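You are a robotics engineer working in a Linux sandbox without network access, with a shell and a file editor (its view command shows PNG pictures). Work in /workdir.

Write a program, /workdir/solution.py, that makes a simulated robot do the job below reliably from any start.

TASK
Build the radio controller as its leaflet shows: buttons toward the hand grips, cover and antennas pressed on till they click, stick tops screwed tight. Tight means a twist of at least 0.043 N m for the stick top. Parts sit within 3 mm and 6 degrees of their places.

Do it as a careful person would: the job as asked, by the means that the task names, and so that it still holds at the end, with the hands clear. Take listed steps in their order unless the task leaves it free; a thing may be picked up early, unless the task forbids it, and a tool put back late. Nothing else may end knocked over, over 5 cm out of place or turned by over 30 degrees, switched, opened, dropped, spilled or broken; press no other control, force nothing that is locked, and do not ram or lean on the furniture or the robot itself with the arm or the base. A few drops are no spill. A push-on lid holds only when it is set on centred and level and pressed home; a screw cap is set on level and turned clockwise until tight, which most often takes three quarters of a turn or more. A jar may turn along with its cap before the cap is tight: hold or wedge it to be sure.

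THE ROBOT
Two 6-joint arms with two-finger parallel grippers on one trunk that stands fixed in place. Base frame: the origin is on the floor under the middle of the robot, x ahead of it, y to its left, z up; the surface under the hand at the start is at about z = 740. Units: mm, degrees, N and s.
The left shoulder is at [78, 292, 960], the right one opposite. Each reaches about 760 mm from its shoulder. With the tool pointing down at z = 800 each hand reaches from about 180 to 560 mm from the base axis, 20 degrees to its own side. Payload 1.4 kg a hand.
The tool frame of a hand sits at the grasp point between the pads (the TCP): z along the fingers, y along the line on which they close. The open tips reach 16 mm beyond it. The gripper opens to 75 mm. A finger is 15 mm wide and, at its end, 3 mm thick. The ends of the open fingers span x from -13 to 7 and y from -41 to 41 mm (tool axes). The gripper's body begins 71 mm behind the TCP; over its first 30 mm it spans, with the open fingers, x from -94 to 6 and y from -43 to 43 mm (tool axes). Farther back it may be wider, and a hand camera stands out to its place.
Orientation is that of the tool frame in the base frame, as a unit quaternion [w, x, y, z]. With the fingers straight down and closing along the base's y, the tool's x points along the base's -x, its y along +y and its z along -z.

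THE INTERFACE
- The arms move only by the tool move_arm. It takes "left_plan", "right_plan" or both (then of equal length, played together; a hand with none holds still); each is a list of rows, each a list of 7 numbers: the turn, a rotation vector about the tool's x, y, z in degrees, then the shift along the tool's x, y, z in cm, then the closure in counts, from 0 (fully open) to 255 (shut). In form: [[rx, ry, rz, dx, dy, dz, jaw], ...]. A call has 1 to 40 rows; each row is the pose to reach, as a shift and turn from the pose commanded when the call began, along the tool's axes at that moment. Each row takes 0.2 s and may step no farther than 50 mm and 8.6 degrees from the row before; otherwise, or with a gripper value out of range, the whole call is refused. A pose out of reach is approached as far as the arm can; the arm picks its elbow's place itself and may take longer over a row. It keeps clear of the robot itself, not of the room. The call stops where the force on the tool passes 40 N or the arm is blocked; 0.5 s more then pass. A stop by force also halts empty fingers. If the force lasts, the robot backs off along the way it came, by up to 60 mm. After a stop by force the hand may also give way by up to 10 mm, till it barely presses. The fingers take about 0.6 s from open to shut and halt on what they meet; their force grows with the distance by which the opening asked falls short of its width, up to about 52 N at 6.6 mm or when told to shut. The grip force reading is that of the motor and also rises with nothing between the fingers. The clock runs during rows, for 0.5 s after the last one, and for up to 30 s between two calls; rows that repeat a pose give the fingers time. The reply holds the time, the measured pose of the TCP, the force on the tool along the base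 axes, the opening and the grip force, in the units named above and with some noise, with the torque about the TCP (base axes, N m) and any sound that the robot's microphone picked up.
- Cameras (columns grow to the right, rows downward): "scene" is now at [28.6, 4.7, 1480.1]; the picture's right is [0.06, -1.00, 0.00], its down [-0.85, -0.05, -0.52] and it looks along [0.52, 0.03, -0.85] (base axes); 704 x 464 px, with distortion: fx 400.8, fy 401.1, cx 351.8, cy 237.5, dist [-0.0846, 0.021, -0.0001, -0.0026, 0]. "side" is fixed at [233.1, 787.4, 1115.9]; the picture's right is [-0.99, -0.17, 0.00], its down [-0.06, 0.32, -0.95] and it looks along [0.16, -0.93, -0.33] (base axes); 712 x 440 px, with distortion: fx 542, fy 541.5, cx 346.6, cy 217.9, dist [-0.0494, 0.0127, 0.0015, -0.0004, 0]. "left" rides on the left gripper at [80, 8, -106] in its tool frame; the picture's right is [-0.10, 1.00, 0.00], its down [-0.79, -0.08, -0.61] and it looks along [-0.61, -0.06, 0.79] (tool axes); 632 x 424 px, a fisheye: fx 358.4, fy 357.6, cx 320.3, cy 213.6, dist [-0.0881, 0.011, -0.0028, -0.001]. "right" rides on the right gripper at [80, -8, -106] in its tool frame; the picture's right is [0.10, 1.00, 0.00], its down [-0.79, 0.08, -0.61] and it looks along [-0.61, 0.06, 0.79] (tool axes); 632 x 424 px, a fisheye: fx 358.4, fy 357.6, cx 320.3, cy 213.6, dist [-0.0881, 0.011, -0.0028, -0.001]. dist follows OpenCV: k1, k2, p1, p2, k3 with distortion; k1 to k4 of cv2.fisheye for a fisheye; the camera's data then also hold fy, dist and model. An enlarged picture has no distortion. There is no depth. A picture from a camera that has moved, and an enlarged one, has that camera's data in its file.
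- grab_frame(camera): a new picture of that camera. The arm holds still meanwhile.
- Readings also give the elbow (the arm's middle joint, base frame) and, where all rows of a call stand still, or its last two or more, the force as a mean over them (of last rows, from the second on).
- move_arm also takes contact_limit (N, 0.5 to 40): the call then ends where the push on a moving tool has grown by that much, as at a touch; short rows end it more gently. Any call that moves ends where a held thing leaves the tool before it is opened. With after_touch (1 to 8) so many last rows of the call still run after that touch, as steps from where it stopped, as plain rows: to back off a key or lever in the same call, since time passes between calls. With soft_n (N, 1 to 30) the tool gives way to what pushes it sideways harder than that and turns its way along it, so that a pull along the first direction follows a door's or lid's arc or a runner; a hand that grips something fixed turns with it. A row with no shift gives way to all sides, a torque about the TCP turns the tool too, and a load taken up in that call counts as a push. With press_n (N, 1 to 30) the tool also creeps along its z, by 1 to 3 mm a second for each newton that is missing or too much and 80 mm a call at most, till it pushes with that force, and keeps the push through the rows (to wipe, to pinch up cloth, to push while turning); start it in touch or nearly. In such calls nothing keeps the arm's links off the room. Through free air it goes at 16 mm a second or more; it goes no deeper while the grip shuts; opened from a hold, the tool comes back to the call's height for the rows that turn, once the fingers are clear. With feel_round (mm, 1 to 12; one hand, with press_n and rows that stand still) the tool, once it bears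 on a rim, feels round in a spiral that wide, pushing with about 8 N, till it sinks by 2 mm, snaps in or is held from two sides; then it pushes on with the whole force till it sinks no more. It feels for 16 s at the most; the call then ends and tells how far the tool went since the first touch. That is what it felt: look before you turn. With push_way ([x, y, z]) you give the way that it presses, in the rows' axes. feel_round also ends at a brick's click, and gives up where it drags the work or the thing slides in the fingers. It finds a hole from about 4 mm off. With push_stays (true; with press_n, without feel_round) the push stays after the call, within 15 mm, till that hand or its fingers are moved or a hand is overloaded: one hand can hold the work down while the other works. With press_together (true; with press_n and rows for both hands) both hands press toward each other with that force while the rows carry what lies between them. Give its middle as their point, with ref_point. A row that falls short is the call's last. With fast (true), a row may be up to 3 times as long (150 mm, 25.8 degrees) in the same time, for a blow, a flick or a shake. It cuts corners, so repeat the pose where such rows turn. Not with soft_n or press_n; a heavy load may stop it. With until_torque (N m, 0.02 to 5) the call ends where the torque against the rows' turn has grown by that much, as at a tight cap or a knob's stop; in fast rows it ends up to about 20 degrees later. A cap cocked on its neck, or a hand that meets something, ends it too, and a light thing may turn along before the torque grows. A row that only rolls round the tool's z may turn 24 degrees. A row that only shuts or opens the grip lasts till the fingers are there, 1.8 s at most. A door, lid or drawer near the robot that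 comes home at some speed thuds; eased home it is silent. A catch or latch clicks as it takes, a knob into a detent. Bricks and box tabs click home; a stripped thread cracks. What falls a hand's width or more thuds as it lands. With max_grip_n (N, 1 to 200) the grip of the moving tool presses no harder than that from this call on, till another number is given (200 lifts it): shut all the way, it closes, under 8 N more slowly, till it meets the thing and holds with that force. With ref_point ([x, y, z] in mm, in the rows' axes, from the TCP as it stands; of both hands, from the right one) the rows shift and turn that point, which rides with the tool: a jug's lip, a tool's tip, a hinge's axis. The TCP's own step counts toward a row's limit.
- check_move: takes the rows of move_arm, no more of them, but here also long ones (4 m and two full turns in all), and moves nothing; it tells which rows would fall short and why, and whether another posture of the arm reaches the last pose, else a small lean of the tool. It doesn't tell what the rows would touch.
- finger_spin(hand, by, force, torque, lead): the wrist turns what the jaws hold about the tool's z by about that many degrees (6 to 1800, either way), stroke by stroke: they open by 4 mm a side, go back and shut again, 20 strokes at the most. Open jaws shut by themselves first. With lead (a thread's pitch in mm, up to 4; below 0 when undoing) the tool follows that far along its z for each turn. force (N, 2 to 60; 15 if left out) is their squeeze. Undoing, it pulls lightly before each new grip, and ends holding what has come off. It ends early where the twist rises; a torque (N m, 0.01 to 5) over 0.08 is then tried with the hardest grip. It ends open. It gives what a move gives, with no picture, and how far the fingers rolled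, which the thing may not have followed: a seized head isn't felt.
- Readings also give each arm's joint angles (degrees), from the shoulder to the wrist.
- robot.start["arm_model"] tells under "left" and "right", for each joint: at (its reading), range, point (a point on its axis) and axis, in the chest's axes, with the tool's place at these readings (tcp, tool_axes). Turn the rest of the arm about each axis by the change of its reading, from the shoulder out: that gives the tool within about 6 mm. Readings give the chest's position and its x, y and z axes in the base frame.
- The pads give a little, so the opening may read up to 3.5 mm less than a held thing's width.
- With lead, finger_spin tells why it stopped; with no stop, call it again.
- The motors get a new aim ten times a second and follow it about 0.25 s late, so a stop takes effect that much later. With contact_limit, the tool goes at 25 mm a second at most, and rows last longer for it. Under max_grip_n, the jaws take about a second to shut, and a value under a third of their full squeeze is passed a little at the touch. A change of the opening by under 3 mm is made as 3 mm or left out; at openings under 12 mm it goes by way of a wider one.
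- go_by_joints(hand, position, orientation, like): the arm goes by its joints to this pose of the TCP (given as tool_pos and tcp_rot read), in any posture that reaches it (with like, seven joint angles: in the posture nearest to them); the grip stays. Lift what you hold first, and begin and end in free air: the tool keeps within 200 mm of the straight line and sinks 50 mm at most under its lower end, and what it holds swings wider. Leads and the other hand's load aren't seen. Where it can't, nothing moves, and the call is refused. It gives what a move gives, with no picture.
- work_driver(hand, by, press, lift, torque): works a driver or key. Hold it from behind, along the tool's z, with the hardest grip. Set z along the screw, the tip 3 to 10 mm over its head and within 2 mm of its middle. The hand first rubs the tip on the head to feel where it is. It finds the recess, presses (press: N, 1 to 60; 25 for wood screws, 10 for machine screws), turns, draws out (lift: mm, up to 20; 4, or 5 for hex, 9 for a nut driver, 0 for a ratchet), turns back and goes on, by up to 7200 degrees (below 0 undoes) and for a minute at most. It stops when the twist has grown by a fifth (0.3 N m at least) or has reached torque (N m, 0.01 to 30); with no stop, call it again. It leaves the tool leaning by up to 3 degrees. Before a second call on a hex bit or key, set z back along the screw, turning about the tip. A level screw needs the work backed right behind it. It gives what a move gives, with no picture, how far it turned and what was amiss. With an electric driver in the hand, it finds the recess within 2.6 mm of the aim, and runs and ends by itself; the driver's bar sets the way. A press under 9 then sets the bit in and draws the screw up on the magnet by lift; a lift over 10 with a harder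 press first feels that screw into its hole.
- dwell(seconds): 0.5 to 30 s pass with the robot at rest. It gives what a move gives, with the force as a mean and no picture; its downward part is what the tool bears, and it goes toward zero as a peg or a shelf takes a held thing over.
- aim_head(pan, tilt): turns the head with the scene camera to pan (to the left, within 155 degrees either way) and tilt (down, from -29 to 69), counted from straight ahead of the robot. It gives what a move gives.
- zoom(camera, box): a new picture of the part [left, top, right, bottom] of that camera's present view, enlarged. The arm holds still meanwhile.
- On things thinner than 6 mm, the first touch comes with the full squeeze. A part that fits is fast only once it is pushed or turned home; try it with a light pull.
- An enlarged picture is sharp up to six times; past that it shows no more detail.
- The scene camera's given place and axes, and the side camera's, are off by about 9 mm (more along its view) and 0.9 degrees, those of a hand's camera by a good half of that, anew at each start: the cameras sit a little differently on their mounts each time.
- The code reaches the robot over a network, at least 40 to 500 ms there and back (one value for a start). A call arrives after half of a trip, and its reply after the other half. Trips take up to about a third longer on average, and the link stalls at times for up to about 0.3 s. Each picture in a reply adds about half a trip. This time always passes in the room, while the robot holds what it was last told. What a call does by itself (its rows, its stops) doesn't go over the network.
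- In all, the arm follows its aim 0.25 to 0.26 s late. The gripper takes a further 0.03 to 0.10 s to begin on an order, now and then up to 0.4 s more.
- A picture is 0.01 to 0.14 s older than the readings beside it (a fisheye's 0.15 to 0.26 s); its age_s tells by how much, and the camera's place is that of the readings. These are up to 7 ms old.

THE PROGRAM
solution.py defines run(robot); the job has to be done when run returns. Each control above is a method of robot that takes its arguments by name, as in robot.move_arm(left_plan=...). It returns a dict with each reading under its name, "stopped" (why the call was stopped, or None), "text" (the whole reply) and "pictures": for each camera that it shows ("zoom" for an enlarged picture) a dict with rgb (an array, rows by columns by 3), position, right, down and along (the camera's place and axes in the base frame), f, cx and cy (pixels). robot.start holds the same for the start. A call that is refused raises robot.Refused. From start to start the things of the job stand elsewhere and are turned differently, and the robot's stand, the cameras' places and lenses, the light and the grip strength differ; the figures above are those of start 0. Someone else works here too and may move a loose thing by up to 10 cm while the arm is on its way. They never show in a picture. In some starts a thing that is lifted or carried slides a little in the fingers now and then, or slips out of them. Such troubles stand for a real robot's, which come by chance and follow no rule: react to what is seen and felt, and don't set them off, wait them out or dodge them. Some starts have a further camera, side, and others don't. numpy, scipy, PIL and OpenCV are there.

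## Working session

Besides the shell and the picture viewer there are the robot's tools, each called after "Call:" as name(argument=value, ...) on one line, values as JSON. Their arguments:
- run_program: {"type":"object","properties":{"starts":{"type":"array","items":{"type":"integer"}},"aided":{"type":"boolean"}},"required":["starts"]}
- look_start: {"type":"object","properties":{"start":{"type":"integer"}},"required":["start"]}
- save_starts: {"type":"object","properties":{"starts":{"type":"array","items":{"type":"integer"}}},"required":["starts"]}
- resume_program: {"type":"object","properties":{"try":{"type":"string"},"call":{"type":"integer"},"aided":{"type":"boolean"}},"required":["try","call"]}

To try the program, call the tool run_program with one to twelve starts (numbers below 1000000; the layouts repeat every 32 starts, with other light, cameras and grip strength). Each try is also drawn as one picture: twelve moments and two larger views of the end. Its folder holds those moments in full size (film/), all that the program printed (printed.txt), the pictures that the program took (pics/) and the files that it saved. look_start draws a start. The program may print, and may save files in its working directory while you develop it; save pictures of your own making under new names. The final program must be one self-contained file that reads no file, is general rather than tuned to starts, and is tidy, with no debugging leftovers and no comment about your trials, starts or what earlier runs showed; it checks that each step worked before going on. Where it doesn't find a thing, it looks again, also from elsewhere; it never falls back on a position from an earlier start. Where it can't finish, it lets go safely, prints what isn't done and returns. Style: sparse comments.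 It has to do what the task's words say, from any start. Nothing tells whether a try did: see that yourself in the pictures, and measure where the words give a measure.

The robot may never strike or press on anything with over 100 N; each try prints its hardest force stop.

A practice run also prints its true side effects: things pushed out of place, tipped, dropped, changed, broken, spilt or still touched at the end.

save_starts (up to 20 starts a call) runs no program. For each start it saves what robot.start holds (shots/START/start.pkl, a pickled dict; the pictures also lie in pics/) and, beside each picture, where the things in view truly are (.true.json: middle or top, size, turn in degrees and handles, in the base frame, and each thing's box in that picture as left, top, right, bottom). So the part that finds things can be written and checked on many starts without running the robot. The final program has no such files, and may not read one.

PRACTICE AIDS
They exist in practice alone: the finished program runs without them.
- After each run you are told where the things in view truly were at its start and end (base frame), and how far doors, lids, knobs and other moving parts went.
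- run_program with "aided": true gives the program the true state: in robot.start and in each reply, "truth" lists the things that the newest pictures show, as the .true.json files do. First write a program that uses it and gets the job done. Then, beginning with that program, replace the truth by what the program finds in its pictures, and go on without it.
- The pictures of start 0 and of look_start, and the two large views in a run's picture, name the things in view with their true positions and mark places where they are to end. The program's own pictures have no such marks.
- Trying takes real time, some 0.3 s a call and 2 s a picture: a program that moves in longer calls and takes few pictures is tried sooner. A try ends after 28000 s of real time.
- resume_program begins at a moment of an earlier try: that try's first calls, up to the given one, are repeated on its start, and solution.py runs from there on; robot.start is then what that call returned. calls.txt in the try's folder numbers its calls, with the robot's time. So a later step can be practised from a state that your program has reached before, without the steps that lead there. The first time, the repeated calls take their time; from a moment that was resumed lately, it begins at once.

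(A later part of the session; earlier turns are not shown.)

```bash
cd /workdir/dev/src; cat d_vision.py e_belief.py f_world.py
```

```text
# ------------------------------------------------------------------ vision

CAUTION = 0.5


def pose_of_picture(pic):
    return frame(pic['position'], Rotation.from_matrix(np.c_[pic['right'], pic['down'], pic['along']]).as_matrix())


class Fit:
    """A shape's pose in a camera's frame, with the evidence for it."""

    def __init__(self, T, root, rest=0.0, edges=1.0, colour=1.0, seen=1.0):
        self.T, self.root, self.rest = T, root, rest
        self.edges, self.colour, self.seen = edges, colour, seen
        self.score = edges + 0.5 * colour

    def misfit(self, T):
        return self.root @ offset(self.T, T) - self.rest


class View:
    """A picture without distortion, in which shapes are sought and fitted."""

    def __init__(self, pic, camera, gains):
        self.rgb, self.camera = np.ascontiguousarray(pic['rgb']), camera
        self.f, self.centre = float(pic['f']), np.array([pic['cx'], pic['cy']], float)
        self.size = np.array(self.rgb.shape[1::-1])
        self.filled = cv2.erode(pic.get('filled', np.ones(self.rgb.shape[:2], np.uint8)), np.ones((9, 9), np.uint8),
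                                borderValue=0) > 0
        soft = cv2.GaussianBlur(self.rgb * np.float32(gains), (0, 0), 0.8)
        self.tone = cv2.transform(soft, np.array([[0.33, 0.45, 0.22], [0.9, -0.9, 0], [0.5, 0.5, -1]], np.float32))
        self.hsv = cv2.cvtColor(soft / 255, cv2.COLOR_RGB2HSV)
        self.maps, self.slopes = {}, None

    def pixels(self, pts):
        return pts[..., :2] / np.maximum(pts[..., 2:], 1.0) * self.f + self.centre

    def rays(self, uv):
        uv = (np.asarray(uv, float) - self.centre) / self.f
        return np.concatenate([uv, np.ones_like(uv[..., :1])], -1)

    def read(self, layer, pts):
        uv = np.clip(self.pixels(pts) + 0.5, 0, self.size - 1).astype(int)
        return layer[uv[..., 1], uv[..., 0]]

    def colour(self, name):
        if name not in self.maps:
            hue, sat, val = cv2.split(self.hsv)
            if name in HUES:
                mid, near, far, least, sure = HUES[name]
                m = ramp(np.abs((hue - mid + 180) % 360 - 180), far, near) * ramp(sat, least, sure)
                m *= ramp(val * sat, 0.03, 0.07)
            elif name == 'mat':
                m = ramp(np.abs(hue - 213), 26, 16) * ramp(sat, 0.12, 0.19) * ramp(sat, 0.56, 0.48) * ramp(val, 0.1, 0.16)
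            elif name == 'any':
                m = 1 - self.colour('mat')
            else:
                mat = self.colour('mat') > 0.5
                level = float(np.median(val[mat] if mat.mean() > 0.03 else val))
                pale = np.maximum(ramp(sat, 0.22, 0.13), ramp(np.abs(hue - 212), 40, 80) * ramp(sat, 0.45, 0.33))
                m = {'black': ramp(val / level, 0.62, 0.42), 'grey': pale * ramp(val / level, 0.35, 0.55),
                     'white': pale * ramp(val / level, 0.7, 1.0)}[name]
            self.maps[name] = (m * self.filled).astype(np.float32)
        return self.maps[name]

    def slope(self, k):
        """Clearness of edges across the k-th of eight directions."""
        if self.slopes is None:
            gx, gy = (cv2.Sobel(self.tone, cv2.CV_32F, i, 1 - i) / 8 for i in (1, 0))
            scale = 1 / (faintest(self.tone[..., 0]) ** 2)
            self.slopes = [(a * b).sum(2) * scale for a, b in ((gx, gx), (gx, gy), (gy, gy))]
        if k not in self.maps:
            (xx, xy, yy), c, s = self.slopes, np.cos(k * np.pi / 8), np.sin(k * np.pi / 8)
            power = xx * c * c + 2 * xy * c * s + yy * s * s
            self.maps[k] = ((power / (xx + yy + 1.5)) ** 2).astype(np.float32)
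        return self.maps[k]

    def clear(self, pts, others):
        keep = self.read(self.filled, pts) & (pts[:, 2] > 15)
        for shape, T in others:
            back = inv(T)
            keep[keep] = ~shape.hides(back[:3, 3], apply(back, pts[keep]))
        return keep

    def features(self, shape, T, others):
        eye = inv(T)[:3, 3]
        pts, tangents, weight = shape.outline(eye)
        keep = self.clear(apply(T, pts), others)
        spots = {c: p[self.clear(apply(T, p), others)] for c, p in shape.spots_from(eye).items()}
        return pts[keep], tangents[keep], weight[keep], spots, weight[keep].sum() / np.clip(weight.sum(), 1, 350)

    def lines(self, T, pts, tangents):
        uv = self.pixels(apply(T, pts))
        run = self.pixels(apply(T, pts + 0.1 * tangents)) - uv
        return uv, unit(run)[:, ::-1] * [1, -1], norm(run) * 10

    def search(self, shape, T, reach, others=()):
        """Slide the shape over the picture by up to `reach` mm. Returns the best score and pose."""
        pts, tangents, weight, spots, _ = self.features(shape, T, others)
        if len(pts) < 10:
            return 0.0, T
        uv, normal, length = self.lines(T, pts, tangents)
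        weight = weight * length / (weight * length).sum()
        middle = apply(T, pts.mean(0))
        scale = self.f / middle[2]
        cell = int(max(1, min(round(reach * scale / 14), round(shape.radius * scale / 22))))
        n = int(min(np.ceil(reach * scale / cell), 90))
        sector = np.round(np.arctan2(normal[:, 1], normal[:, 0]) * 8 / np.pi).astype(int) % 8
        layers = [(k, uv[sector == k], weight[sector == k]) for k in range(8)]
        count = sum(map(len, spots.values()))
        layers += [(c, self.pixels(apply(T, p)), np.full(len(p), 0.6 / max(count, 1))) for c, p in spots.items()]
        total = np.zeros((2 * n + 1, 2 * n + 1), np.float32)
        for key, where, share in layers:
            if len(where):
                padded = cv2.copyMakeBorder(self.coarse(key, cell), n, n + 1, n, n + 1, cv2.BORDER_CONSTANT)
                for (u, v), w in zip(((where + 0.5) // cell).astype(int), share):
                    total += np.float32(w) * padded[v:v + 2 * n + 1, u:u + 2 * n + 1]
        steps = np.arange(-n, n + 1) / n
        total -= 0.02 * (steps ** 2 + steps[:, None] ** 2)
        v, u = np.unravel_index(total.argmax(), total.shape)
        return float(total[v, u]), frame(np.array([u - n, v - n, 0]) * cell / scale) @ T

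    def coarse(self, key, cell):
        if (key, cell) not in self.maps:
            if isinstance(key, str):
                m = self.colour(key)
            else:
                m = cv2.dilate(cv2.blur(self.slope(key), (3, 3)), np.ones((cell | 1, cell | 1), np.uint8))
            w, h = self.size // cell
            self.maps[key, cell] = cv2.resize(m[:h * cell, :w * cell], (int(w), int(h)), interpolation=cv2.INTER_AREA)
        return self.maps[key, cell]

    def crossings(self, uv, normal, reach):
        """For each point the four clearest edges along its normal: their distances in px and their clearness."""
        steps = np.arange(-reach - 2, reach + 3)
        grid = uv[:, None, None] + normal[:, None, None] * steps[:, None, None] \
            + (normal[:, ::-1] * [1, -1])[:, None, None] * np.array([-2.0, 0, 2])[:, None]
        grid = grid.reshape(len(uv), -1, 2).astype(np.float32)
        band = cv2.remap(self.tone, grid, None, cv2.INTER_LINEAR, borderMode=cv2.BORDER_REPLICATE)
        band = band.reshape(len(uv), len(steps), 3, 3)
        line = band.mean(2)
        slope = norm(line[:, 2:] - line[:, :-2]) / 2
        before, here, after = slope[:, :-2], slope[:, 1:-1], slope[:, 2:]
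        askew = norm(band[:, 2:-2, 2] - band[:, 2:-2, 0]) / 4
        clearness = here ** 2 / (here ** 2 + faintest(line[:, 2:-2, 0]) ** 2 + 6 * askew ** 2)
        clearness *= (here >= before) & (here > after)
        place = steps[2:-2] + 0.5 * (before - after) / np.minimum(before - 2 * here + after, -1e-6)
        best = np.argsort(-clearness * np.sqrt(here), 1)[:, :4]
        place, clearness = np.take_along_axis(place, best, 1), np.take_along_axis(clearness, best, 1)
        return np.clip(place, -reach - 1, reach + 1), clearness ** 2

    def fit(self, shape, T, prior, spread, others=(), slack=2.5):
        """Draw the shape's edges onto the picture's, from up to `slack` mm off, with a prior pose and covariance."""
        stiffness = np.linalg.inv(spread + np.eye(6) * 1e-6)
        scale = self.f / max(apply(T, shape.middle)[2], 30)
        finest = max(0.6, 0.16 * scale)
        for width in np.geomspace(max(slack * scale / 2, finest), finest, 4):
            pts, tangents, weight, spots, seen = self.features(shape, T, others)
            if len(pts) < 10:
                return None
            uv0, normal, length = self.lines(T, pts, tangents)
            weight = weight * np.minimum(length / scale, 1)
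            place, clearness = self.crossings(uv0, normal, int(min(2.5 * width + 2, 40)))
            # Neighbouring points share their errors, so that all together count as a few.
            trust = min(1.0, 16 / weight.sum()) / max(0.25, 0.07 * scale, width / 4) ** 2
            for _ in range(5):
                cam = apply(T, pts)
                miss = place - ((self.pixels(cam) - uv0) * normal).sum(1)[:, None]
                like = clearness * np.exp(-0.5 * (miss / width) ** 2)
                pick = like.argmax(1)[:, None]
                miss, like = np.take_along_axis(miss, pick, 1)[:, 0], np.take_along_axis(like, pick, 1)[:, 0]
                pull = np.c_[normal, -(normal * cam[:, :2]).sum(1) / cam[:, 2]] * (self.f / cam[:, 2:]) @ T[:3, :3]
                J = np.c_[pull, np.radians(np.cross(pts, pull))]
                if not shape.period:
                    J[:, 5] = 0
                w = weight * like * trust
                info, push = J.T @ (J * w[:, None]), J.T @ (w * miss)
                step = np.linalg.solve(info + stiffness, push + stiffness @ offset(T, prior))
                T = nudge(T, step)
        values, axes = np.linalg.eigh(info)
        values = np.sqrt(np.maximum(values, 1e-9))
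        rest = axes.T @ (push - info @ step) / values * (values > 1e-3)
        near = np.sqrt(like * np.exp(0.25 * np.minimum(miss / width, 6).clip(-6) ** 2))
        return Fit(T, CAUTION * values[:, None] * axes.T, CAUTION * rest, float(np.average(near, weights=weight)),
                   float(np.mean(self.colours(T, spots) or 1.0)), seen)

    def colours(self, T, spots):
        return [v for name, pts in spots.items() for v in self.read(self.colour(name), apply(T, pts))]

    def patches(self, name):
        """Rays through the patches of a colour, with the solid angles that they fill."""
        for level in (0.7, 0.35):
            _, _, stats, middles = cv2.connectedComponentsWithStats((self.colour(name) > level).astype(np.uint8))
            for ray, area in zip(self.rays(middles[1:]), stats[1:, 4]):
                if area >= 6:
                    yield unit(ray), area / self.f ** 2 / norm(ray) ** 3


def faintest(level):
    """Slope, in grey levels a pixel, of an edge that just stands out of the grain."""
    return 1.2 + 0.008 * level


# ------------------------------------------------------------------ belief

def spread_of(shift, tilt):
    return np.diag(np.r_[np.ones(3) * shift, np.ones(3) * tilt] ** 2)


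def spread_in(T, shift, tilt):
    """Covariance in a frame's own axes, for deviations given in the axes in which it has the pose T."""
    M = carry(frame(R=T[:3, :3]))
    return M @ spread_of(shift, tilt) @ M.T


class Node:
    """A frame that rides on another one at a roughly known pose."""

    def __init__(self, parent=None, T=np.eye(4)):
        self.parent, self.T, self.at = parent, T, slice(0, 0)

    def pose(self):
        return self.parent.pose() @ self.T if self.parent else self.T

    def slope(self, n):
        if not self.parent:
            return np.zeros((6, n))
        J = carry(self.T) @ self.parent.slope(n)
        J[:, self.at] += np.eye(6)
        return J

    def shift(self, d):
        self.T = nudge(self.T, d)


class Arm(Node):
    """The true tool frame: the readings plus joint offsets, joint play, sag and a shift of the whole."""
    PLAY = np.array([0.11, 0.13, 0.11, 0.2, 0.25, 0.25])

    def __init__(self, hand):
        super().__init__()
        self.hand, self.errors, self.links = hand, np.zeros(21), None
        self.joints, self.rounding, self.gap, self.force = None, None, None, None

    def prior(self):
        ahead = solve_arm(self.hand, tool_down(BASE[self.hand] + (340, 0, -100), 0))[0]
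        A = np.diag(np.r_[0.6, 0.6, 0.6, 3, 3, 3, self.PLAY, 0.2, 0.25, 0.1, 1, 0.7, 0.2, 3, 3, 3])
        A[18:, :6] = -FLIP @ self.levers(chain(self.hand, ahead))[:3] @ A[:6, :6]
        return A @ A.T

    def read(self, reply):
        self.joints = joints_from_reading(self.hand, reply[self.hand + '_joint angles'])
        self.rounding = reply[self.hand + '_tool_pos'] - chain(self.hand, self.joints)[-1][:3, 3]
        self.gap, self.force = reply[self.hand + '_finger_gap'], np.array(reply[self.hand + '_force'])
        self.links = None

    @staticmethod
    def loads(a):
        pitch, roll = np.radians([a[1:4].sum(), a[4]])
        return np.array([a[0] / 60, (a[1] - 30) / 30, a[2] / 30, np.sin(pitch), np.sin(roll), a[5] / 90])

    @staticmethod
    def levers(links):
        return np.array([carry(inv(T) @ links[-1])[:, 3 + k] for T, k in zip(links, JOINT_AXES)]).T

    def bend(self, a):
        return self.errors[:6] + self.errors[6:12] + self.errors[12:18] * self.loads(a)

    def pose(self):
        if self.links is None:
            shift = frame(self.errors[18:] + self.rounding)
            self.links = [shift @ T for T in chain(self.hand, self.joints + self.bend(self.joints))]
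        return self.links[-1]

    def slope(self, n):
        J, R = np.zeros((6, n)), self.pose()[:3, :3]
        levers = self.levers(self.links)
        J[:, self.at] = np.hstack([levers, levers, levers * self.loads(self.joints), np.vstack([R.T, 0 * R])])
        return J

    def shift(self, d):
        self.errors, self.links = self.errors + d, None

    def joints_for(self, T):
        """Joint readings that truly put the tool at T, and the reach to spare."""
        a, spare = solve_arm(self.hand, frame(-self.errors[18:]) @ T)
        return a - self.bend(a - self.bend(a)), spare

    def within_reach(self, T):
        outward = unit((apply(T, -WRIST_TO_TCP) - BASE[self.hand]) * [1, 1, 0])
        return frame(1.15 * min(self.joints_for(T)[1] - 3.1, 0) * outward) @ T


class Belief:
    """Kalman filter over all nodes."""

    def __init__(self):
        self.nodes, self.P = [], np.zeros((0, 0))

    def add(self, node, spread):
        node.at = slice(len(self.P), len(self.P) + len(spread))
        self.P = block_diag(self.P, spread) if self.nodes else spread
        self.nodes.append(node)
        return node

    def relative(self, a, b):
        T, n = inv(a.pose()) @ b.pose(), len(self.P)
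        return T, b.slope(n) - carry(T) @ a.slope(n)

    def expect(self, a, b):
        T, J = self.relative(a, b)
        return T, J @ self.P @ J.T

    def surprise(self, a, b, fit):
        T, S = self.expect(a, b)
        r = fit.misfit(T)
        return r @ np.linalg.solve(fit.root @ S @ fit.root.T + np.eye(len(r)), r)

    def observe(self, a, b, fit):
        total = np.zeros(len(self.P))
        for _ in range(3):
            T, J = self.relative(a, b)
            H = fit.root @ J
            K = np.linalg.solve(H @ self.P @ H.T + np.eye(len(H)), H @ self.P).T
            step = K @ (H @ total - fit.misfit(T)) - total
            total += step
            for node in self.nodes:
                node.shift(step[node.at])
        A = np.eye(len(self.P)) - K @ H
        self.P = A @ self.P @ A.T + K @ K.T

    def attach(self, node, parent):
        A = np.eye(len(self.P))
        node.T, A[node.at] = self.relative(parent, node)
        node.parent, self.P = parent, A @ self.P @ A.T

    def relabel(self, node, D):
        """Swap a symmetric thing's frame for another that fits it as well."""
        A = np.eye(len(self.P))
        A[node.at, node.at] = carry(D)
        node.T, self.P = node.T @ D, A @ self.P @ A.T

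    def put(self, node, parent, T, spread):
        node.parent, node.T = parent, T
        self.P[node.at] = self.P[:, node.at] = 0
        self.loosen(node, spread)

    def loosen(self, node, spread):
        self.P[node.at, node.at] += spread

    def shake(self, arm, keep):
        """After a move only the share `keep` of the joints' play is as before."""
        play = np.arange(6, 12) + arm.at.start
        self.P[play] *= keep
        self.P[:, play] *= keep
        self.P[play, play] += (1 - keep ** 2) * arm.PLAY ** 2
        arm.shift(np.r_[np.zeros(6), (keep - 1) * arm.errors[6:12], np.zeros(9)])


# ------------------------------------------------------------------- world

SHAPES = {'shell': shell_shape(), 'cover': cover_shape(), 'red': gimbal_shape('red'), 'blue': gimbal_shape('blue'),
          'battery': battery_shape(), 'module': module_shape(), 'strip': strip_shape(), 'antenna': antenna_shape(),
          'top': top_shape(), 'leaflet': leaflet_shape()}
STRIP_TOP = 8.0
TABLE_SPOTS = at_height(grid(np.arange(100, 1000, 20), np.arange(-700, 700, 20)), TABLE)


class Thing(Node):
    def __init__(self, kind, room):
        super().__init__(room)
        self.kind, self.shape = kind, SHAPES[kind]
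        self.placed = self.found = self.built = False
        self.mishaps = []

    def middle(self):
        return apply(self.pose(), self.shape.middle)


class World(Belief):
    def __init__(self, start):
        super().__init__()
        self.room, self.arms, self.cameras = Node(), {hand: Arm(hand) for hand in HANDS}, {}
        for arm in self.arms.values():
            self.add(arm, arm.prior()).read(start)
        for name, pic in start['pictures'].items():
            mount = self.arms.get(name, self.room)
            spread = spread_of(4.5, 0.45) if name in HANDS else spread_of(7, 0.6)
            self.cameras[name] = self.add(Node(mount, inv(mount.pose()) @ pose_of_picture(pic)), spread)
        self.things = [self.add(Thing(kind, self.room), np.eye(6))
                       for kind in SHAPES for _ in range(2 if kind in ('antenna', 'top') else 1)]
        self.shell = self.things[0]
        self.mat = np.zeros(len(TABLE_SPOTS), bool)
        self.open_air = np.vstack([oblong(920, 520, 60)] + [a.pose()[:2, 3] + circle(125) for a in self.arms.values()])

    def all(self, kind):
        return [t for t in self.things if t.kind == kind]

    def held(self, hand):
        return next((t for t in self.things if t.parent is self.arms[hand]), None)

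    def stand(self, thing, T, shift, yaw):
        self.put(thing, self.room, T, spread_in(T, (shift, shift, 0.1), (0.05, 0.05, yaw)))
        thing.placed = thing.found = True

    def jostle(self, thing, shift, yaw):
        self.loosen(thing, spread_in(thing.pose(), (shift, shift, 0), (0, 0, yaw)))

    def lose(self, thing):
        """The thing has to be sought again. Until then its last place on the table stays an obstacle."""
        thing.placed, thing.found, thing.built = thing.parent is self.room, False, False
        self.attach(thing, self.room)

    def with_parts(self, thing):
        return [thing] + [t for t in self.things if t.parent is thing]

    def mat_spots(self):
        solid = cv2.blur(self.mat.reshape(-1, 70).astype(np.float32), (3, 3))
        return TABLE_SPOTS[(solid.ravel() > 0.4) & self.mat, :2]

    def pinch(self, part, arm, point):
        """The closed fingers centre a part and turn its sides flat to their pads."""
        self.attach(part, arm)
        M = carry(frame(-point))
        self.loosen(part, M @ spread_in(part.T, (0.6, 4, 0.5), (3, 1, 4)) @ M.T)
        across = part.T[1, :3] * [1, 1, 0]
        across = np.round(unit(across)) if part.shape.period else unit(across)
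        T = frame(R=turn(np.degrees(np.cross(part.T[:3, :3] @ across, (0, 1, 0)))) @ part.T[:3, :3])
        T[:3, 3] = apply(part.T, point) * [1, 0, 1] - apply(T, point)
        rows = [np.r_[across, np.radians(np.cross(point, across))] / 0.3, np.r_[0, 0, 0, np.cross(UP, across)] / 0.5,
                np.r_[0, 0, 0, UP] / 0.5]
        self.observe(arm, part, Fit(T, np.array(rows)))
```

```bash
cd /workdir/dev/src; cat g_eyes.py h_space.py
```

```text
# -------------------------------------------------------------------- eyes

# Colour of the patch that gives a thing away, its least and greatest width, and its height.
TELLS = {'cover': ('teal', 12, 40, 14), 'red': ('red', 20, 62, 16), 'blue': ('blue', 20, 62, 16),
         'battery': ('yellow', 18, 58, 12), 'module': ('orange', 14, 50, 14), 'strip': ('white', 28, 85, 6),
         'antenna': ('black', 14, 36, 45), 'top': ('grey', 7, 26, 9)}
LEAFLET_PLACES = np.array([flat(x, y, np.degrees(np.arctan2(y, x)) - 90 + yaw)[:3] for yaw in range(-42, 43, 6)
                           for x, y in grid(range(260, 780, 20), range(-600, 600, 20))], np.float32)


def distort(lens, pts):
    K = np.array([[lens['f'], 0, lens['cx']], [0, lens.get('fy', lens['f']), lens['cy']], [0, 0, 1]])
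    project = cv2.fisheye.projectPoints if lens.get('model') == 'fisheye' else cv2.projectPoints
    dist = np.array(lens.get('dist', np.zeros(5)), float)
    return project(np.array(pts, float).reshape(1, -1, 3), np.zeros(3), np.zeros(3), K, dist)[0].reshape(-1, 2)


def straighten(pic):
    h, w = pic['rgb'].shape[:2]
    f, w = (0.85 * pic['f'], int(1.3 * w)) if pic.get('model') == 'fisheye' else (pic['f'], w)
    w, h = w // 8 * 8, h // 8 * 8
    u, v = np.meshgrid(np.arange(3.5, w, 8) - w / 2, np.arange(3.5, h, 8) - h / 2)
    where = distort(pic, np.dstack([u, v, np.full_like(u, f)])).reshape(*u.shape, 2)
    where = cv2.resize(where.astype(np.float32), (w, h))
    return dict(rgb=cv2.remap(pic['rgb'], where, None, cv2.INTER_LINEAR), f=f, cx=w / 2, cy=h / 2,
                filled=cv2.remap(np.ones(pic['rgb'].shape[:2], np.uint8), where, None, cv2.INTER_NEAREST))


def white_gains(rgb):
    px = cv2.blur(rgb, (5, 5))[::3, ::3].reshape(-1, 3) + 1.0
    pale = px[(px.max(1) < 251) & (px.max(1) < 1.12 * px[:, 0]) & (px.min(1) > 0.7 * px.max(1))]
    if len(pale) < 100:
        return np.ones(3)
    white = np.median(pale[pale.min(1) >= np.percentile(pale.min(1), 94)], 0)
    return white.mean() / white


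def convincing(fit, edges=0.5, seen=0.13):
    return fit is not None and fit.edges > edges + 0.12 * ramp(fit.colour, 0.5, 0) and fit.seen > seen


class Eyes:
    def __init__(self, robot, world):
        self.robot, self.world, self.lenses = robot, world, robot.start['pictures']
        self.gains = {name: white_gains(pic['rgb']) for name, pic in self.lenses.items()}
        self.leaflet_score = 0.7

    def view(self, name, pic):
        return View(pic, self.world.cameras[name], self.gains[name])

    def wide(self, name):
        return self.view(name, straighten(self.robot.grab_frame(camera=name)['pictures'][name]))

    def zoom(self, name, point, radius):
        """An enlarged view of a ball in the room, or None if the camera doesn't face it."""
        lens, c = self.lenses[name], apply(inv(self.world.cameras[name].pose()), point)
        if c[2] < 0.5 * norm(c):
            return None
        size = np.array(lens['rgb'].shape[1::-1])
        across = unit(np.cross(c, (0, 1, 0)))
        rim = c + circle(min(radius, 0.55 * c[2]), n=12) @ np.array([across, np.cross(unit(c), across)])
        uv = distort(lens, rim)
        middle, half = (uv.max(0) + uv.min(0)) / 2, np.maximum(np.ptp(uv, axis=0) / 2, size / 11)
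        low, high = np.clip([middle - half, middle + half], 0, size)
        if (high - low < half).any():
            return None
        reply = self.robot.zoom(camera=name, box=[int(v) for v in (*low, *high)])
        return self.view(name, reply['pictures']['zoom'])

    def calibrate(self, hand):
        """Learn where a hand's camera sits from the fingertips in its picture."""
        world, arm = self.world, self.world.arms[hand]
        view, shape = self.zoom(hand, arm.pose()[:3, 3], arm.gap / 2 + 28), fingertips_shape(arm.gap)
        T, S = world.expect(view.camera, arm)
        depths = (-2, -1, 0, 1, 2) if S[1, 1] > 4 else (0,)
        starts = [view.search(shape, frame((0, 0, 5 * k)) @ T, 3 * S[1, 1] ** 0.5 + 1)[1] for k in depths]
        fits = [fit for start in starts if convincing(fit := view.fit(shape, start, T, S))]
        if fits:
            world.observe(view.camera, arm, max(fits, key=lambda fit: fit.edges))
        return bool(fits)

    def occluders(self, view, thing, T):
        """What may hide a thing that has the pose T in the camera's frame."""
        back, middle = inv(view.camera.pose()), apply(T, thing.shape.middle)
        bodies = [(t.shape, T @ t.T if t.parent is thing else back @ t.pose())
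                  for t in self.world.things if t.found and t is not thing]
        for arm in self.world.arms.values():
            own = arm is view.camera.parent
            bodies.append((gripper_shape(round(arm.gap, 1), 0.7 if own else 5), back @ arm.pose()))
            bodies += [] if own else [(shape, back @ link) for shape, link in zip(LINKS, arm.links)]
        out = []
        for shape, pose in bodies:
            c = apply(pose, shape.middle)
            if norm(c - middle * np.clip(c @ middle / (middle @ middle), 0, 1)) < shape.radius + thing.shape.radius:
                out.append((shape, pose))
        return out

    def match(self, view, thing, starts, reach, spread, prior=None):
        shape = thing.shape
        if reach > 3:
            found = [view.search(shape, T, reach, self.occluders(view, thing, T)) for T in starts]
            found.sort(key=lambda pair: -pair[0])
            starts = [T for score, T in found[:3] if score > 0.85 * found[0][0]]
        fits = [view.fit(shape, T, T if prior is None else prior, spread, self.occluders(view, thing, T),
                         1.6 + 0.04 * shape.radius) for T in starts]
        return max(filter(None, fits), key=lambda fit: fit.score, default=None)

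    def measure(self, view, thing, extra=0.0):
        T, S = self.world.expect(view.camera, thing)
        S, shape = S + extra, thing.shape
        step = np.degrees(6 / shape.radius)
        n = int(min(2.5 * S[5, 5] ** 0.5, shape.period / 2) / step + 0.5)
        starts = [T @ flat(0, 0, step * k, 0) for k in range(-n, n + 1)]
        return self.match(view, thing, starts, 2.5 * np.trace(S[:3, :3]) ** 0.5, S, T)

    def shows(self, view, thing):
        T = self.world.relative(view.camera, thing)[0]
        return view.features(thing.shape, T, self.occluders(view, thing, T))[4]

    def track(self, view, thing):
        """Fit a thing where it is expected, or else a little off that place."""
        world = self.world
        if view is None or not thing.found:
            return None
        fit = self.measure(view, thing)
        if not convincing(fit, 0.62) or world.surprise(view.camera, thing, fit) > 30:
            held = isinstance(thing.parent, Arm)
            extra = spread_in(thing.T, (3, 0.7, 3), (1.5, 6, 1.5)) if held else spread_in(thing.T, (5, 5, 0.3), (0.3, 0.3, 5))
            other = self.measure(view, thing, extra)
            if convincing(other, 0.55, 0.35) and (fit is None or other.score > fit.score + 0.06
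                                                  or world.surprise(view.camera, thing, fit) > 30):
                fit = other
                world.loosen(thing, extra)
        if not convincing(fit) or world.surprise(view.camera, thing, fit) > 60:
            return None
        world.observe(view.camera, thing, fit)
        return fit

    def on_table(self, view, colour, least, most, height):
        C, out = view.camera.pose(), []
        for ray, angle in view.patches(colour):
            ray = C[:3, :3] @ ray
            distance = (C[2, 3] - TABLE - height) / max(-ray[2], 1e-3)
            p = C[:3, 3] + distance * ray
            if least < distance * angle ** 0.5 < most and p[0] > 100 and min(norm(p - b) for b in BASE.values()) < 900 \
                    and all(norm(p - q) > 9 for _, q in out):
                out.append((angle, p))
        return [p for _, p in sorted(out, key=lambda found: -found[0])]

    def hints(self, view, thing):
        """Places on the mat, as poses, where a view suggests that a thing may be."""
        if thing.kind == 'shell':
            red, blue, teal, orange = (self.on_table(view, colour, 12, 62, 28 if colour in ('teal', 'orange') else 12)
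                                       for colour in ('red', 'blue', 'teal', 'orange'))
            places = [flat(*(a + b)[:2] / 2, bearing(b - a)) for a in red for b in blue if 68 < norm(b - a) < 118]
            places += [flat(*a[:2], bearing(b - a) - 90) @ frame((0, -8, 0))
                       for a in teal for b in orange if 25 < norm(b - a) < 45]
        else:
            places = [flat(*p[:2]) for p in self.on_table(view, *TELLS[thing.kind])]
        strip = self.world.all('strip')[0]
        if thing.kind == 'antenna' and strip.found:
            places = [strip.pose() @ frame((x, 0, STRIP_TOP)) for x in (-27, 27)] + places
        taken = [t for t in self.world.things if t.found and {t.kind, thing.kind} != {'strip', 'antenna'}]
        back, eye, out = inv(view.camera.pose()), view.camera.pose()[:3, 3], []
        for T in places:
            ring = apply(back @ T, at_height(circle(norm(thing.shape.size[:2]) / 2 + 14, n=24), 0))
            around = 1 if T[2, 3] > TABLE + 4 else view.read(view.colour('mat'), ring).mean()
            if around > 0.25 and not any(t.shape.hides(apply(inv(t.pose()), eye), apply(inv(t.pose()) @ T, [(0, 0, 4)]))
                                         or t.kind == thing.kind and norm((t.pose() - T)[:2, 3]) < 14 for t in taken):
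                out.append((-around, T))
        return [T for _, T in sorted(out, key=lambda found: found[0])[:4]]

    def identify(self, view, thing, place):
        """Test whether a thing stands about there, and if so enter it in the world."""
        world, shape, before = self.world, thing.shape, (thing.T, thing.placed)
        step = min(15.0, np.degrees(13 / shape.radius))
        yaws = (-12, -6, 0, 6, 12) if thing.kind == 'shell' else np.arange(0, max(shape.period, 1), step)
        strip = world.all('strip')[0]
        if thing.kind == 'antenna' and not (strip.found and norm((strip.pose() - place)[:2, 3]) > 55):
            place = flat(*place[:2, 3], 0, TABLE + STRIP_TOP)
        world.stand(thing, place, 60, 60)
        T, S = world.expect(view.camera, thing)
        ranges = (-0.08, 0, 0.08) if S[3, 3] + S[4, 4] > 3 else (0,)
        starts = [frame(k * T[:3, 3]) @ T @ flat(0, 0, yaw, 0) for k in ranges for yaw in yaws]
        fit = self.match(view, thing, starts, 6 + 0.2 * shape.radius, S)
        if convincing(fit, 0.55, 0.5) and fit.score > 0.9 and fit.colour > 0.2:
            pose = view.camera.pose() @ fit.T
            world.stand(thing, flat(*pose[:2, 3], yaw_of(pose), place[2, 3]), 60, 60)
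            if world.surprise(view.camera, thing, fit) < 40:
                world.observe(view.camera, thing, fit)
                return True
        (thing.T, thing.placed), thing.found = before, False
        return False

    def find_leaflet(self, view):
        world, leaflet = self.world, self.world.all('leaflet')[0]
        back, scores = inv(view.camera.pose()).astype(np.float32), 0
        contrast = cv2.blur(view.colour('white') - view.colour('mat'), (5, 5))
        for sign, spots in zip((1, -1), leaflet.shape.spots.values()):
            pts = np.swapaxes(LEAFLET_PLACES @ np.c_[spots[:, :3], np.ones(len(spots))].T.astype(np.float32), 1, 2)
            scores += sign * view.read(contrast, pts @ back[:3, :3].T + back[:3, 3]).mean(1)
        if scores.max() > self.leaflet_score:
            self.leaflet_score = scores.max()
            best = LEAFLET_PLACES[scores.argmax()]
            world.stand(leaflet, flat(*best[:2, 3], yaw_of(best)), 12, 3)
            self.track(view, leaflet)

    def seems_gone(self, view, thing):
        """Whether the mat shows where the thing should be."""
        T = self.world.relative(view.camera, thing)[0]
        spots = np.vstack(list(view.features(thing.shape, T, self.occluders(view, thing, T))[3].values()))
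        return len(spots) > 3 and view.read(view.colour('mat'), apply(T, spots)).mean() > 0.3

    def scan(self, name, landmarks=()):
        """Look over all that a camera sees: check the things that are known and seek the others."""
        world, view = self.world, self.wide(name)
        for thing in world.things[:-1]:
            if thing.found and thing.parent is world.room and self.shows(view, thing) > 0.6 \
                    and (thing in landmarks or self.seems_gone(view, thing)):
                close = self.zoom(name, thing.middle(), 1.3 * thing.shape.radius + 14)
                if close and not self.track(close, thing) and self.seems_gone(close, thing):
                    world.lose(thing)
        for thing in world.things[:-1]:
            for place in [] if thing.found else self.hints(view, thing):
                close = self.zoom(name, apply(place, thing.shape.middle), 1.15 * thing.shape.radius + 14)
                if close and self.identify(close, thing, place):
                    break
        if world.expect(view.camera, world.room)[1][3, 3] < 1 and view.camera.pose()[2, 3] > 1050:
            if landmarks:
                self.find_leaflet(view)
            mat = cv2.erode(view.colour('mat'), np.ones((5, 5), np.uint8))
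            world.mat |= view.read(mat, apply(inv(view.camera.pose()), TABLE_SPOTS)) > 0.8


# -------------------------------------------------------------- free space

# Points of the gripper, each with the distance that the controller keeps between it and the robot's base plate.
GUARD = np.array([(x, y, z, 36) for x in (-89, -42, 5) for y in (-62, -31, 0, 31, 62) for z in (-69, -55)]
                 + [(-6, s * (36 - z / 4.6), z, 48) for s in (-1, 1) for z in (13, -9, -31, -53)] + [(90, 0, -120, 54)])


def other(hand):
    return HANDS[hand == 'left']


def lookout(hand, inward, radius, tilt=0, z=1000):
    azimuth = inward if hand == 'right' else -inward
    return tool_down(np.r_[(BASE[hand] + radius * turn((0, 0, azimuth))[:, 0])[:2], z], azimuth, tilt)


def berth(world, hand):
    """Where an idle hand waits: as far to its own side as is known to be free."""
    space, skin = Space(world, hand), gripper_skin(hand, 45)
    poses = [lookout(hand, inward, 220, 0, 970) for inward in range(-15, 31, 5)]
    return next((T for T in poses if space.wall_room(space.swept(T, skin)) > 12), poses[-1])


class Space:
    """What one hand has to keep clear of, with the other hand where it is or at the pose `idle`."""

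    def __init__(self, world, hand, without=None, idle=None):
        self.hand, self.arm = hand, world.arms[hand]
        self.things = [(t.shape, t.pose(), 14 if t.kind == 'leaflet' else 0 if t.built or t is world.shell else 2.5)
                       for t in world.things if t.placed and t is not without and not isinstance(t.parent, Arm)]
        links = chain(other(hand), solve_arm(other(hand), world.arms[other(hand)].pose() if idle is None else idle)[0])
        self.bodies = self.things + [(gripper_shape(75, 18), links[-1], 30), (LINKS[2], links[2], 25),
                                     (LINKS[3], links[3], 30)]
        known = [world.mat_spots(), world.open_air] + [b[:2] + circle(150, 50, 0, 12) for b in BASE.values()]
        known += [T[:2, 3] + circle(45, n=12) for _, T, _ in self.things]
        self.walls = ConvexHull(np.vstack(known)).equations

    def swept(self, T, skin):
        """Points of the hand and the wrist for a tool pose."""
        return np.vstack([apply(T, skin), apply(chain(self.hand, solve_arm(self.hand, T)[0])[3], WRIST_SKIN)])

    def wall_room(self, pts):
        return 12 - (pts[:, :2] @ self.walls[:, :2].T + self.walls[:, 2]).max()

    def clearance(self, pts):
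        least = min(2 * (pts[:, 2].min() - TABLE), self.wall_room(pts), 30)
        for shape, T, margin in self.bodies:
            near = pts[norm(pts[:, :2] - T[:2, 3]) < shape.radius + margin + least]
            if len(near):
                least = min(least, shape.distance(apply(inv(T), near)).min() - margin)
        return least

    def strain(self, T):
        """0 for a pose in easy reach, up to about 1 at the arm's limits, infinite beyond."""
        a, spare = self.arm.joints_for(T)
        slack, room = min((a - JOINT_LOW).min(), (JOINT_HIGH - a).min()), 30
        if spare < 3 or slack < 0:
            return np.inf
        if T[0, 3] < 345:
            pts = apply(chain(self.hand, a)[-1], GUARD[:, :3])
            plate = np.hypot(np.maximum(pts[:, 0] - 130, 0), np.maximum(np.abs(pts[:, 2] - 826) - 24, 0))
            room = min((plate - GUARD[:, 3]).min(), norm((pts[-1] - BASE[self.hand])[:2]) - 86)
        return np.inf if room < 2 else ramp(spare, 30, 3) ** 2 + ramp(slack, 8, 0) ** 2 + ramp(room, 12, 2) ** 2

    def eased(self, T):
        """The pose itself, or a near one that is within reach and clear of the base plate."""
        T = self.arm.within_reach(T)
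        shifts = (0, 5, 10, 16, 24, 34) if T[0, 3] < 300 else ()
        return next((P for dx in shifts if self.strain(P := frame((dx, 0, 0)) @ T) < np.inf), T)

    def polar(self, T):
        a, wrist = solve_arm(self.hand, T)[0], apply(T, -WRIST_TO_TCP) - BASE[self.hand]
        return np.array([a[0], norm(wrist[:2]), T[2, 3], a[1:4].sum(), a[4], a[5]])

    def from_polar(self, u):
        R = turn((0, 0, u[0])) @ turn((0, u[3], 0)) @ turn((u[4], 0, 0)) @ turn((0, 0, u[5])) @ FLIP
        wrist = BASE[self.hand] + u[1] * turn((0, 0, u[0]))[:, 0]
        return self.eased(frame(np.r_[(wrist + R @ WRIST_TO_TCP)[:2], u[2]], R))

    def route(self, goal, skin):
        """Tool poses that lead up, across and down to the goal, as low as is safe; None if there is no way."""
        first, last = self.polar(self.arm.pose()), self.polar(goal)
        share = np.linspace(0, 1, 3 + int(np.abs((last - first) / (2.5, 18, 40, 5, 5, 7)).max()))[:, None]
        skin = skin[::2]
        for (lift, margin), height in grid(((18, 2), (10, -4)), np.arange(min(first[2], last[2]), 1090, 15)):
            for bulge in (0, -70, 60, -150):
                us = first + share * (last - first)
                us[:, 1] += bulge * np.sqrt(4 * share * (1 - share))[:, 0]
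                us[:, 2] = np.maximum(us[:, 2], height)
                path = []
                for u in us:
                    path.append(self.from_polar(u))
                    if self.strain(path[-1]) == np.inf or self.clearance(self.swept(path[-1], skin) - lift * UP) < margin:
                        break
                else:
                    return path + [goal]
                if len(path) in (1, len(us)):
                    break
        return None
```

```bash
cd /workdir/dev/src; cat i_motion.py j_plan.py
```

```text
# ------------------------------------------------------------------ motion

# How far a joint's aim has to lead it before it moves, in degrees.
BAND = np.array([0.14, 0.35, 0.31, 0.24, 0.19, 0.19])
# N m for each degree between a joint and its aim.
STIFFNESS = np.array([1.3, 1.25, 1.25, 0.27, 0.27, 0.27])


class Trouble(Exception):
    pass


class Motion:
    """Moves the tools to true poses, keeping track of what the joints were last told."""

    def __init__(self, robot, world):
        self.robot, self.world = robot, world
        self.aim = {hand: arm.joints for hand, arm in world.arms.items()}
        self.jaw = {hand: 0 for hand in HANDS}

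    def play(self, hand, aims, gap=None, free=True, **options):
        arm, back = self.world.arms[hand], inv(chain(hand, self.aim[hand])[-1])
        if gap is not None:
            self.jaw[hand] = int(np.clip(round(255 * (1 - gap / 75)), 0, 255))
        steps = [back @ chain(hand, a)[-1] for a in aims]
        rows = [[*map(float, turn_of(D)), *map(float, D[:3, 3] / 10), self.jaw[hand]] for D in steps]
        before, reply = arm.joints, self.robot.move_arm(**{hand + '_plan': rows}, **options)
        arm.read(reply)
        self.world.shake(arm, (0.95 if free else 0.5) * np.exp(-np.abs(arm.joints - before).sum() / 40))
        if reply['stopped'] or 'out of reach' in reply['text']:
            self.aim[hand] = arm.joints
            raise Trouble(f"the {hand} arm stopped: {reply['stopped'] or 'out of reach'}")
        miss = arm.joints - np.clip(before, aims[-1] - BAND, aims[-1] + BAND)
        self.aim[hand] = aims[-1] + miss * free * (1 if np.abs(miss).max() > 0.9 else 0.15)
        return reply

    def leads(self, hand, joints):
        """Aims that make the joints follow a path in spite of their friction."""
        last, side, aims = self.world.arms[hand].joints, 0, []
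        for a in joints:
            side, last = np.clip(side + (a - last) / 0.07, -1, 1), a
            aims.append(a + side * BAND)
        return aims

    def steps(self, hand, poses, pace):
        """Joint angles for rows through the poses, eased at both ends, at up to `pace` mm a row."""
        arm = self.world.arms[hand]
        poses = [arm.pose()] + [arm.within_reach(T) for T in poses]
        lengths = [max(d / pace, angle / 7.5, 1e-6) for d, angle in map(gap_between, poses, poses[1:])]
        marks = np.r_[0, np.cumsum(lengths)]
        n = int(np.ceil(marks[-1] + (1.7 if marks[-1] * pace > 15 else 0)))
        speed = np.minimum(np.minimum(np.arange(n) + 1.3, n - np.arange(n) - 0.2) / 2.6, 1)
        at = np.interp(np.cumsum(speed) / speed.sum() * marks[-1], marks, np.arange(len(poses)))
        return [arm.joints_for(blend(poses[k], poses[k + 1], s - k))[0]
                for s, k in zip(at, np.minimum(at.astype(int), len(poses) - 2))]

    def follow(self, hand, poses, pace=12.0, gap=None, free=True):
        aims = self.leads(hand, self.steps(hand, poses, pace))
        for k in range(0, len(aims), 40):
            reply = self.play(hand, aims[k:k + 40], gap, free)
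        return reply

    def travel(self, hand, goal, gap=None):
        arm, held = self.world.arms[hand], self.world.held(hand)
        skin = gripper_skin(hand, max(arm.gap, gap or 0))
        if held:
            skin = np.vstack([skin, apply(held.T, held.shape.edges[:, :3])])
        space = Space(self.world, hand)
        path = space.route(space.eased(goal), skin)
        if path is None:
            raise Trouble(f'the {hand} arm has no clear way')
        return self.follow(hand, path, 28 if held else 38, gap)

    def rise(self, hand, height):
        space = Space(self.world, hand)
        self.follow(hand, [space.eased(raised(space.arm.pose(), h)) for h in np.linspace(0, height, 5)[1:]], 9)

    def grip(self, hand, gap, force=200):
        return self.play(hand, [self.aim[hand]] * (2 if force == 200 else 5), gap, free=False, max_grip_n=force)

    def twist(self, hand, point):
        """Torque in N m that the tool feels about the vertical through a point."""
        reply = self.play(hand, [self.aim[hand]] * 8, free=False)
        lever = (self.world.arms[hand].pose()[:3, 3] - point) / 1000
        return reply[hand + '_moment'][2] + np.cross(lever, reply[hand + '_force'])[2]

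    def press(self, hand, point, force, rows=4):
        """Bear straight down at a point, by aiming each joint as far beyond its place as that force takes."""
        arm = self.world.arms[hand]
        T = arm.pose()
        lever = (carry(inv(T) @ frame(point)) @ arm.levers(arm.links))[2]
        lead = -np.degrees(lever) / 1000 * force / STIFFNESS
        aim = arm.joints + lead + np.clip(lead, -BAND, BAND) * 0.7
        return self.play(hand, np.linspace(self.aim[hand], aim, rows + 1)[1:], free=False)


# ---------------------------------------------------------------- planning

# Sides to pinch as (heading, width), heights for the fingers' lowest point, and how high the pinched wall is.
HOLDS = {'red': ([(0, 40)], (12.5,), 22), 'blue': ([(0, 40)], (12.5,), 22),
         'battery': ([(0, 46), (90, 30)], (12.3,), 20.6), 'module': ([(0, 14), (90, 44)], (13.5, 17), 25.7),
         'cover': ([(0, 58), (180, 58)], (4.5,), 14.2), 'top': ([(0, 15)], (4,), 16.6),
         'antenna': ([(0, 13.5)], (24, 36, 48), None)}
TILTS = (-35, -30, -24, -12, 0, 8, 16, 23, 30, 36, 41, 45, 48, 51, 54, 58, 62)
PAD = np.array([(x, 0, z) for z in np.arange(-12, TIP + 0.1) for x in np.arange(FINGER_EDGE, -30, -1)
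                if x > np.interp(-z, -FINGER[:, 0], FINGER[:, 1])])


class Grasp:
    """A tool pose in a part's frame."""

    def __init__(self, heading, width, low, wall, tilt):
        pad = apply(tool_down((0, 0, 0), heading, tilt), PAD)
        lift = low - pad[:, 2].min()
        touch = pad[pad[:, 2] + lift < (wall or low + 13)].mean(0)
        self.T = tool_down((-touch[0], -touch[1], lift), heading, tilt)
        self.point, self.width, self.tilt = (touch[2] + lift) * UP, width, tilt


GRASPS = {kind: [Grasp(*side, low, wall, tilt) for side in sides for low in lows for tilt in TILTS]
          for kind, (sides, lows, wall) in HOLDS.items()}


class Hold:
    """A grasp by one hand of a part that stands at a pose, with the part's frame turned by `twist`."""

    def __init__(self, cost, hand, grasp, pose, twist):
        self.cost, self.hand, self.grasp, self.pose, self.twist = cost, hand, grasp, pose, twist

    def tool(self):
        return self.pose @ self.twist @ self.grasp.T


def cheapest(holds, count=1):
    return sorted((h for h in holds if h.cost < np.inf), key=lambda h: h.cost)[:count]


class Planner:
    def __init__(self, world, part):
        self.world, self.part, self.shape = world, part, part.shape
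        self.spaces = {hand: Space(world, hand, part, berth(world, other(hand))) for hand in HANDS}
        self.twists = [flat(0, 0, yaw, 0) for yaw in range(0, 360, self.shape.period or 15)]
        self.ways = grid(HANDS, [g for g in GRASPS[part.kind] if self.shape.distance(apply(g.T, BODY_SKIN)).min() > 5])

    def bad_luck(self, hand, T):
        return sum(np.exp(-norm(np.divide(gap_between(T, h.tool()), (30, 20))) ** 2)
                   for h in self.part.mishaps if h.hand == hand)

    def crowding(self, hand, T, skin):
        space = self.spaces[hand]
        pts = space.swept(T, skin)
        room = min(space.clearance(pts), space.clearance(pts + 45 * UP))
        return np.inf if room < -0.3 else 1.5 * ramp(room, 8, 0) ** 3

    def hold(self, hand, grasp, pose, spare):
        """The easiest way for a hand to have that grasp at that pose, with the fingers `spare` mm wider."""
        space, skin = self.spaces[hand], gripper_skin(hand, grasp.width + spare)
        best = Hold(np.inf, hand, grasp, pose, None)
        for twist in self.twists:
            T = pose @ twist @ grasp.T
            cost = space.strain(T) + (grasp.tilt / 45) ** 2 + grasp.point[2] / 150
            if cost < best.cost:
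                cost += 0.3 * space.strain(space.arm.within_reach(raised(T, 20))) + 0.5 * self.bad_luck(hand, T)
            if cost < best.cost:
                cost += self.crowding(hand, T, skin)
            if cost < best.cost:
                best = Hold(cost, hand, grasp, pose, twist)
        return best

    def free_spots(self):
        """Places on the mat with room to set the part down."""
        things, radius = self.spaces['left'].things, norm(self.shape.size[:2]) / 2
        rim = ConvexHull(np.vstack([self.world.mat_spots(), [T[:2, 3] for _, T, _ in things]])).equations
        spots = TABLE_SPOTS[(TABLE_SPOTS[:, :2] @ rim[:, :2].T + rim[:, 2]).max(1) < -22 - radius / 2]

        def room(pts):
            return np.min([shape.distance(apply(inv(T), pts + 3 * UP)) for shape, T, _ in things], 0)
        far = np.array([norm(spots[:, :2] - b[:2]) for b in BASE.values()])
        merit = np.minimum(room(spots) - radius, 50) - 0.4 * (far.max(0) - 470).clip(0) - (far.min(0) - 480).clip(0)
        chosen = []
        for spot in spots[np.argsort(-merit + (290 - spots[:, 0]).clip(0))]:
            if len(chosen) < 16 and all(norm(spot - near) > 35 for near in chosen):
                chosen.append(spot)
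        places = [flat(*spot[:2], yaw) for spot in chosen for yaw in range(0, self.shape.period or 1, 30)]
        return [T for T in places if room(apply(T, self.shape.edges[::3, :3] * [1, 1, 0])).min() > 10]

    def plan(self, goal, held=None):
        """The holds at which to take the part and to leave it, and whether that is the goal or a stop on the way."""
        def seat(hand, grasp):
            hold = self.hold(hand, grasp, goal, 3)
            hold.cost += (grasp.tilt / 36) ** 4
            return hold

        def best_of(holds):
            return [h for hand in HANDS for h in cheapest([h for h in holds if h.hand == hand], 2)]
        seats = [seat(*way) for way in self.ways]
        takes = [held] if held else [self.hold(*way, self.part.pose(), 10) for way in self.ways]
        pairs = [(take.cost + leave.cost, take, leave, True)
                 for take, leave in zip(takes, [seat(held.hand, held.grasp)] if held else seats)]
        takes, seats = best_of(takes), best_of(seats)
        toll = 12 if self.part.kind == 'antenna' else 1.5
        if takes and seats and min(p[0] for p in pairs) > cheapest(takes)[0].cost + cheapest(seats)[0].cost + toll:
            for place in self.free_spots():
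                onward = toll + min(h.cost + self.hold(h.hand, h.grasp, place, 10).cost for h in seats)
                for take in takes if onward < np.inf else []:
                    stop = self.hold(take.hand, take.grasp, place, 10)
                    pairs.append((take.cost + stop.cost + onward, take, stop, False))
        cost, *best = min(pairs, key=lambda p: p[0])
        if cost == np.inf:
            raise Trouble(f'no way to move the {self.part.kind}')
        return best

    def strokes(self):
        """The hold from which a stick top is best turned, and how far it turns clockwise from there."""
        pose, best = flat(*self.part.pose()[:2, 3], 0, self.part.pose()[2, 3]), (np.inf, None, 0)
        for hand, grasp in self.ways:
            skin, costs = gripper_skin(hand, grasp.width + 8), []
            for twist in self.twists:
                T = raised(pose, -THREAD) @ twist @ grasp.T
                cost = self.spaces[hand].strain(T) + (grasp.tilt / 60) ** 2
                costs.append(cost if cost == np.inf else cost + 0.5 * (self.crowding(hand, T, skin) + self.bad_luck(hand, T)))
            for k, n in grid(range(len(costs)), range(2, 15)):
                cost = 14 / n + 0.6 * max(costs[k - i] for i in range(n + 1))
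                if cost < best[0]:
                    best = cost, Hold(cost, hand, grasp, pose, self.twists[k]), 15 * n
        if best[1] is None:
            raise Trouble('no way to turn the stick top')
        return best[1:]
```

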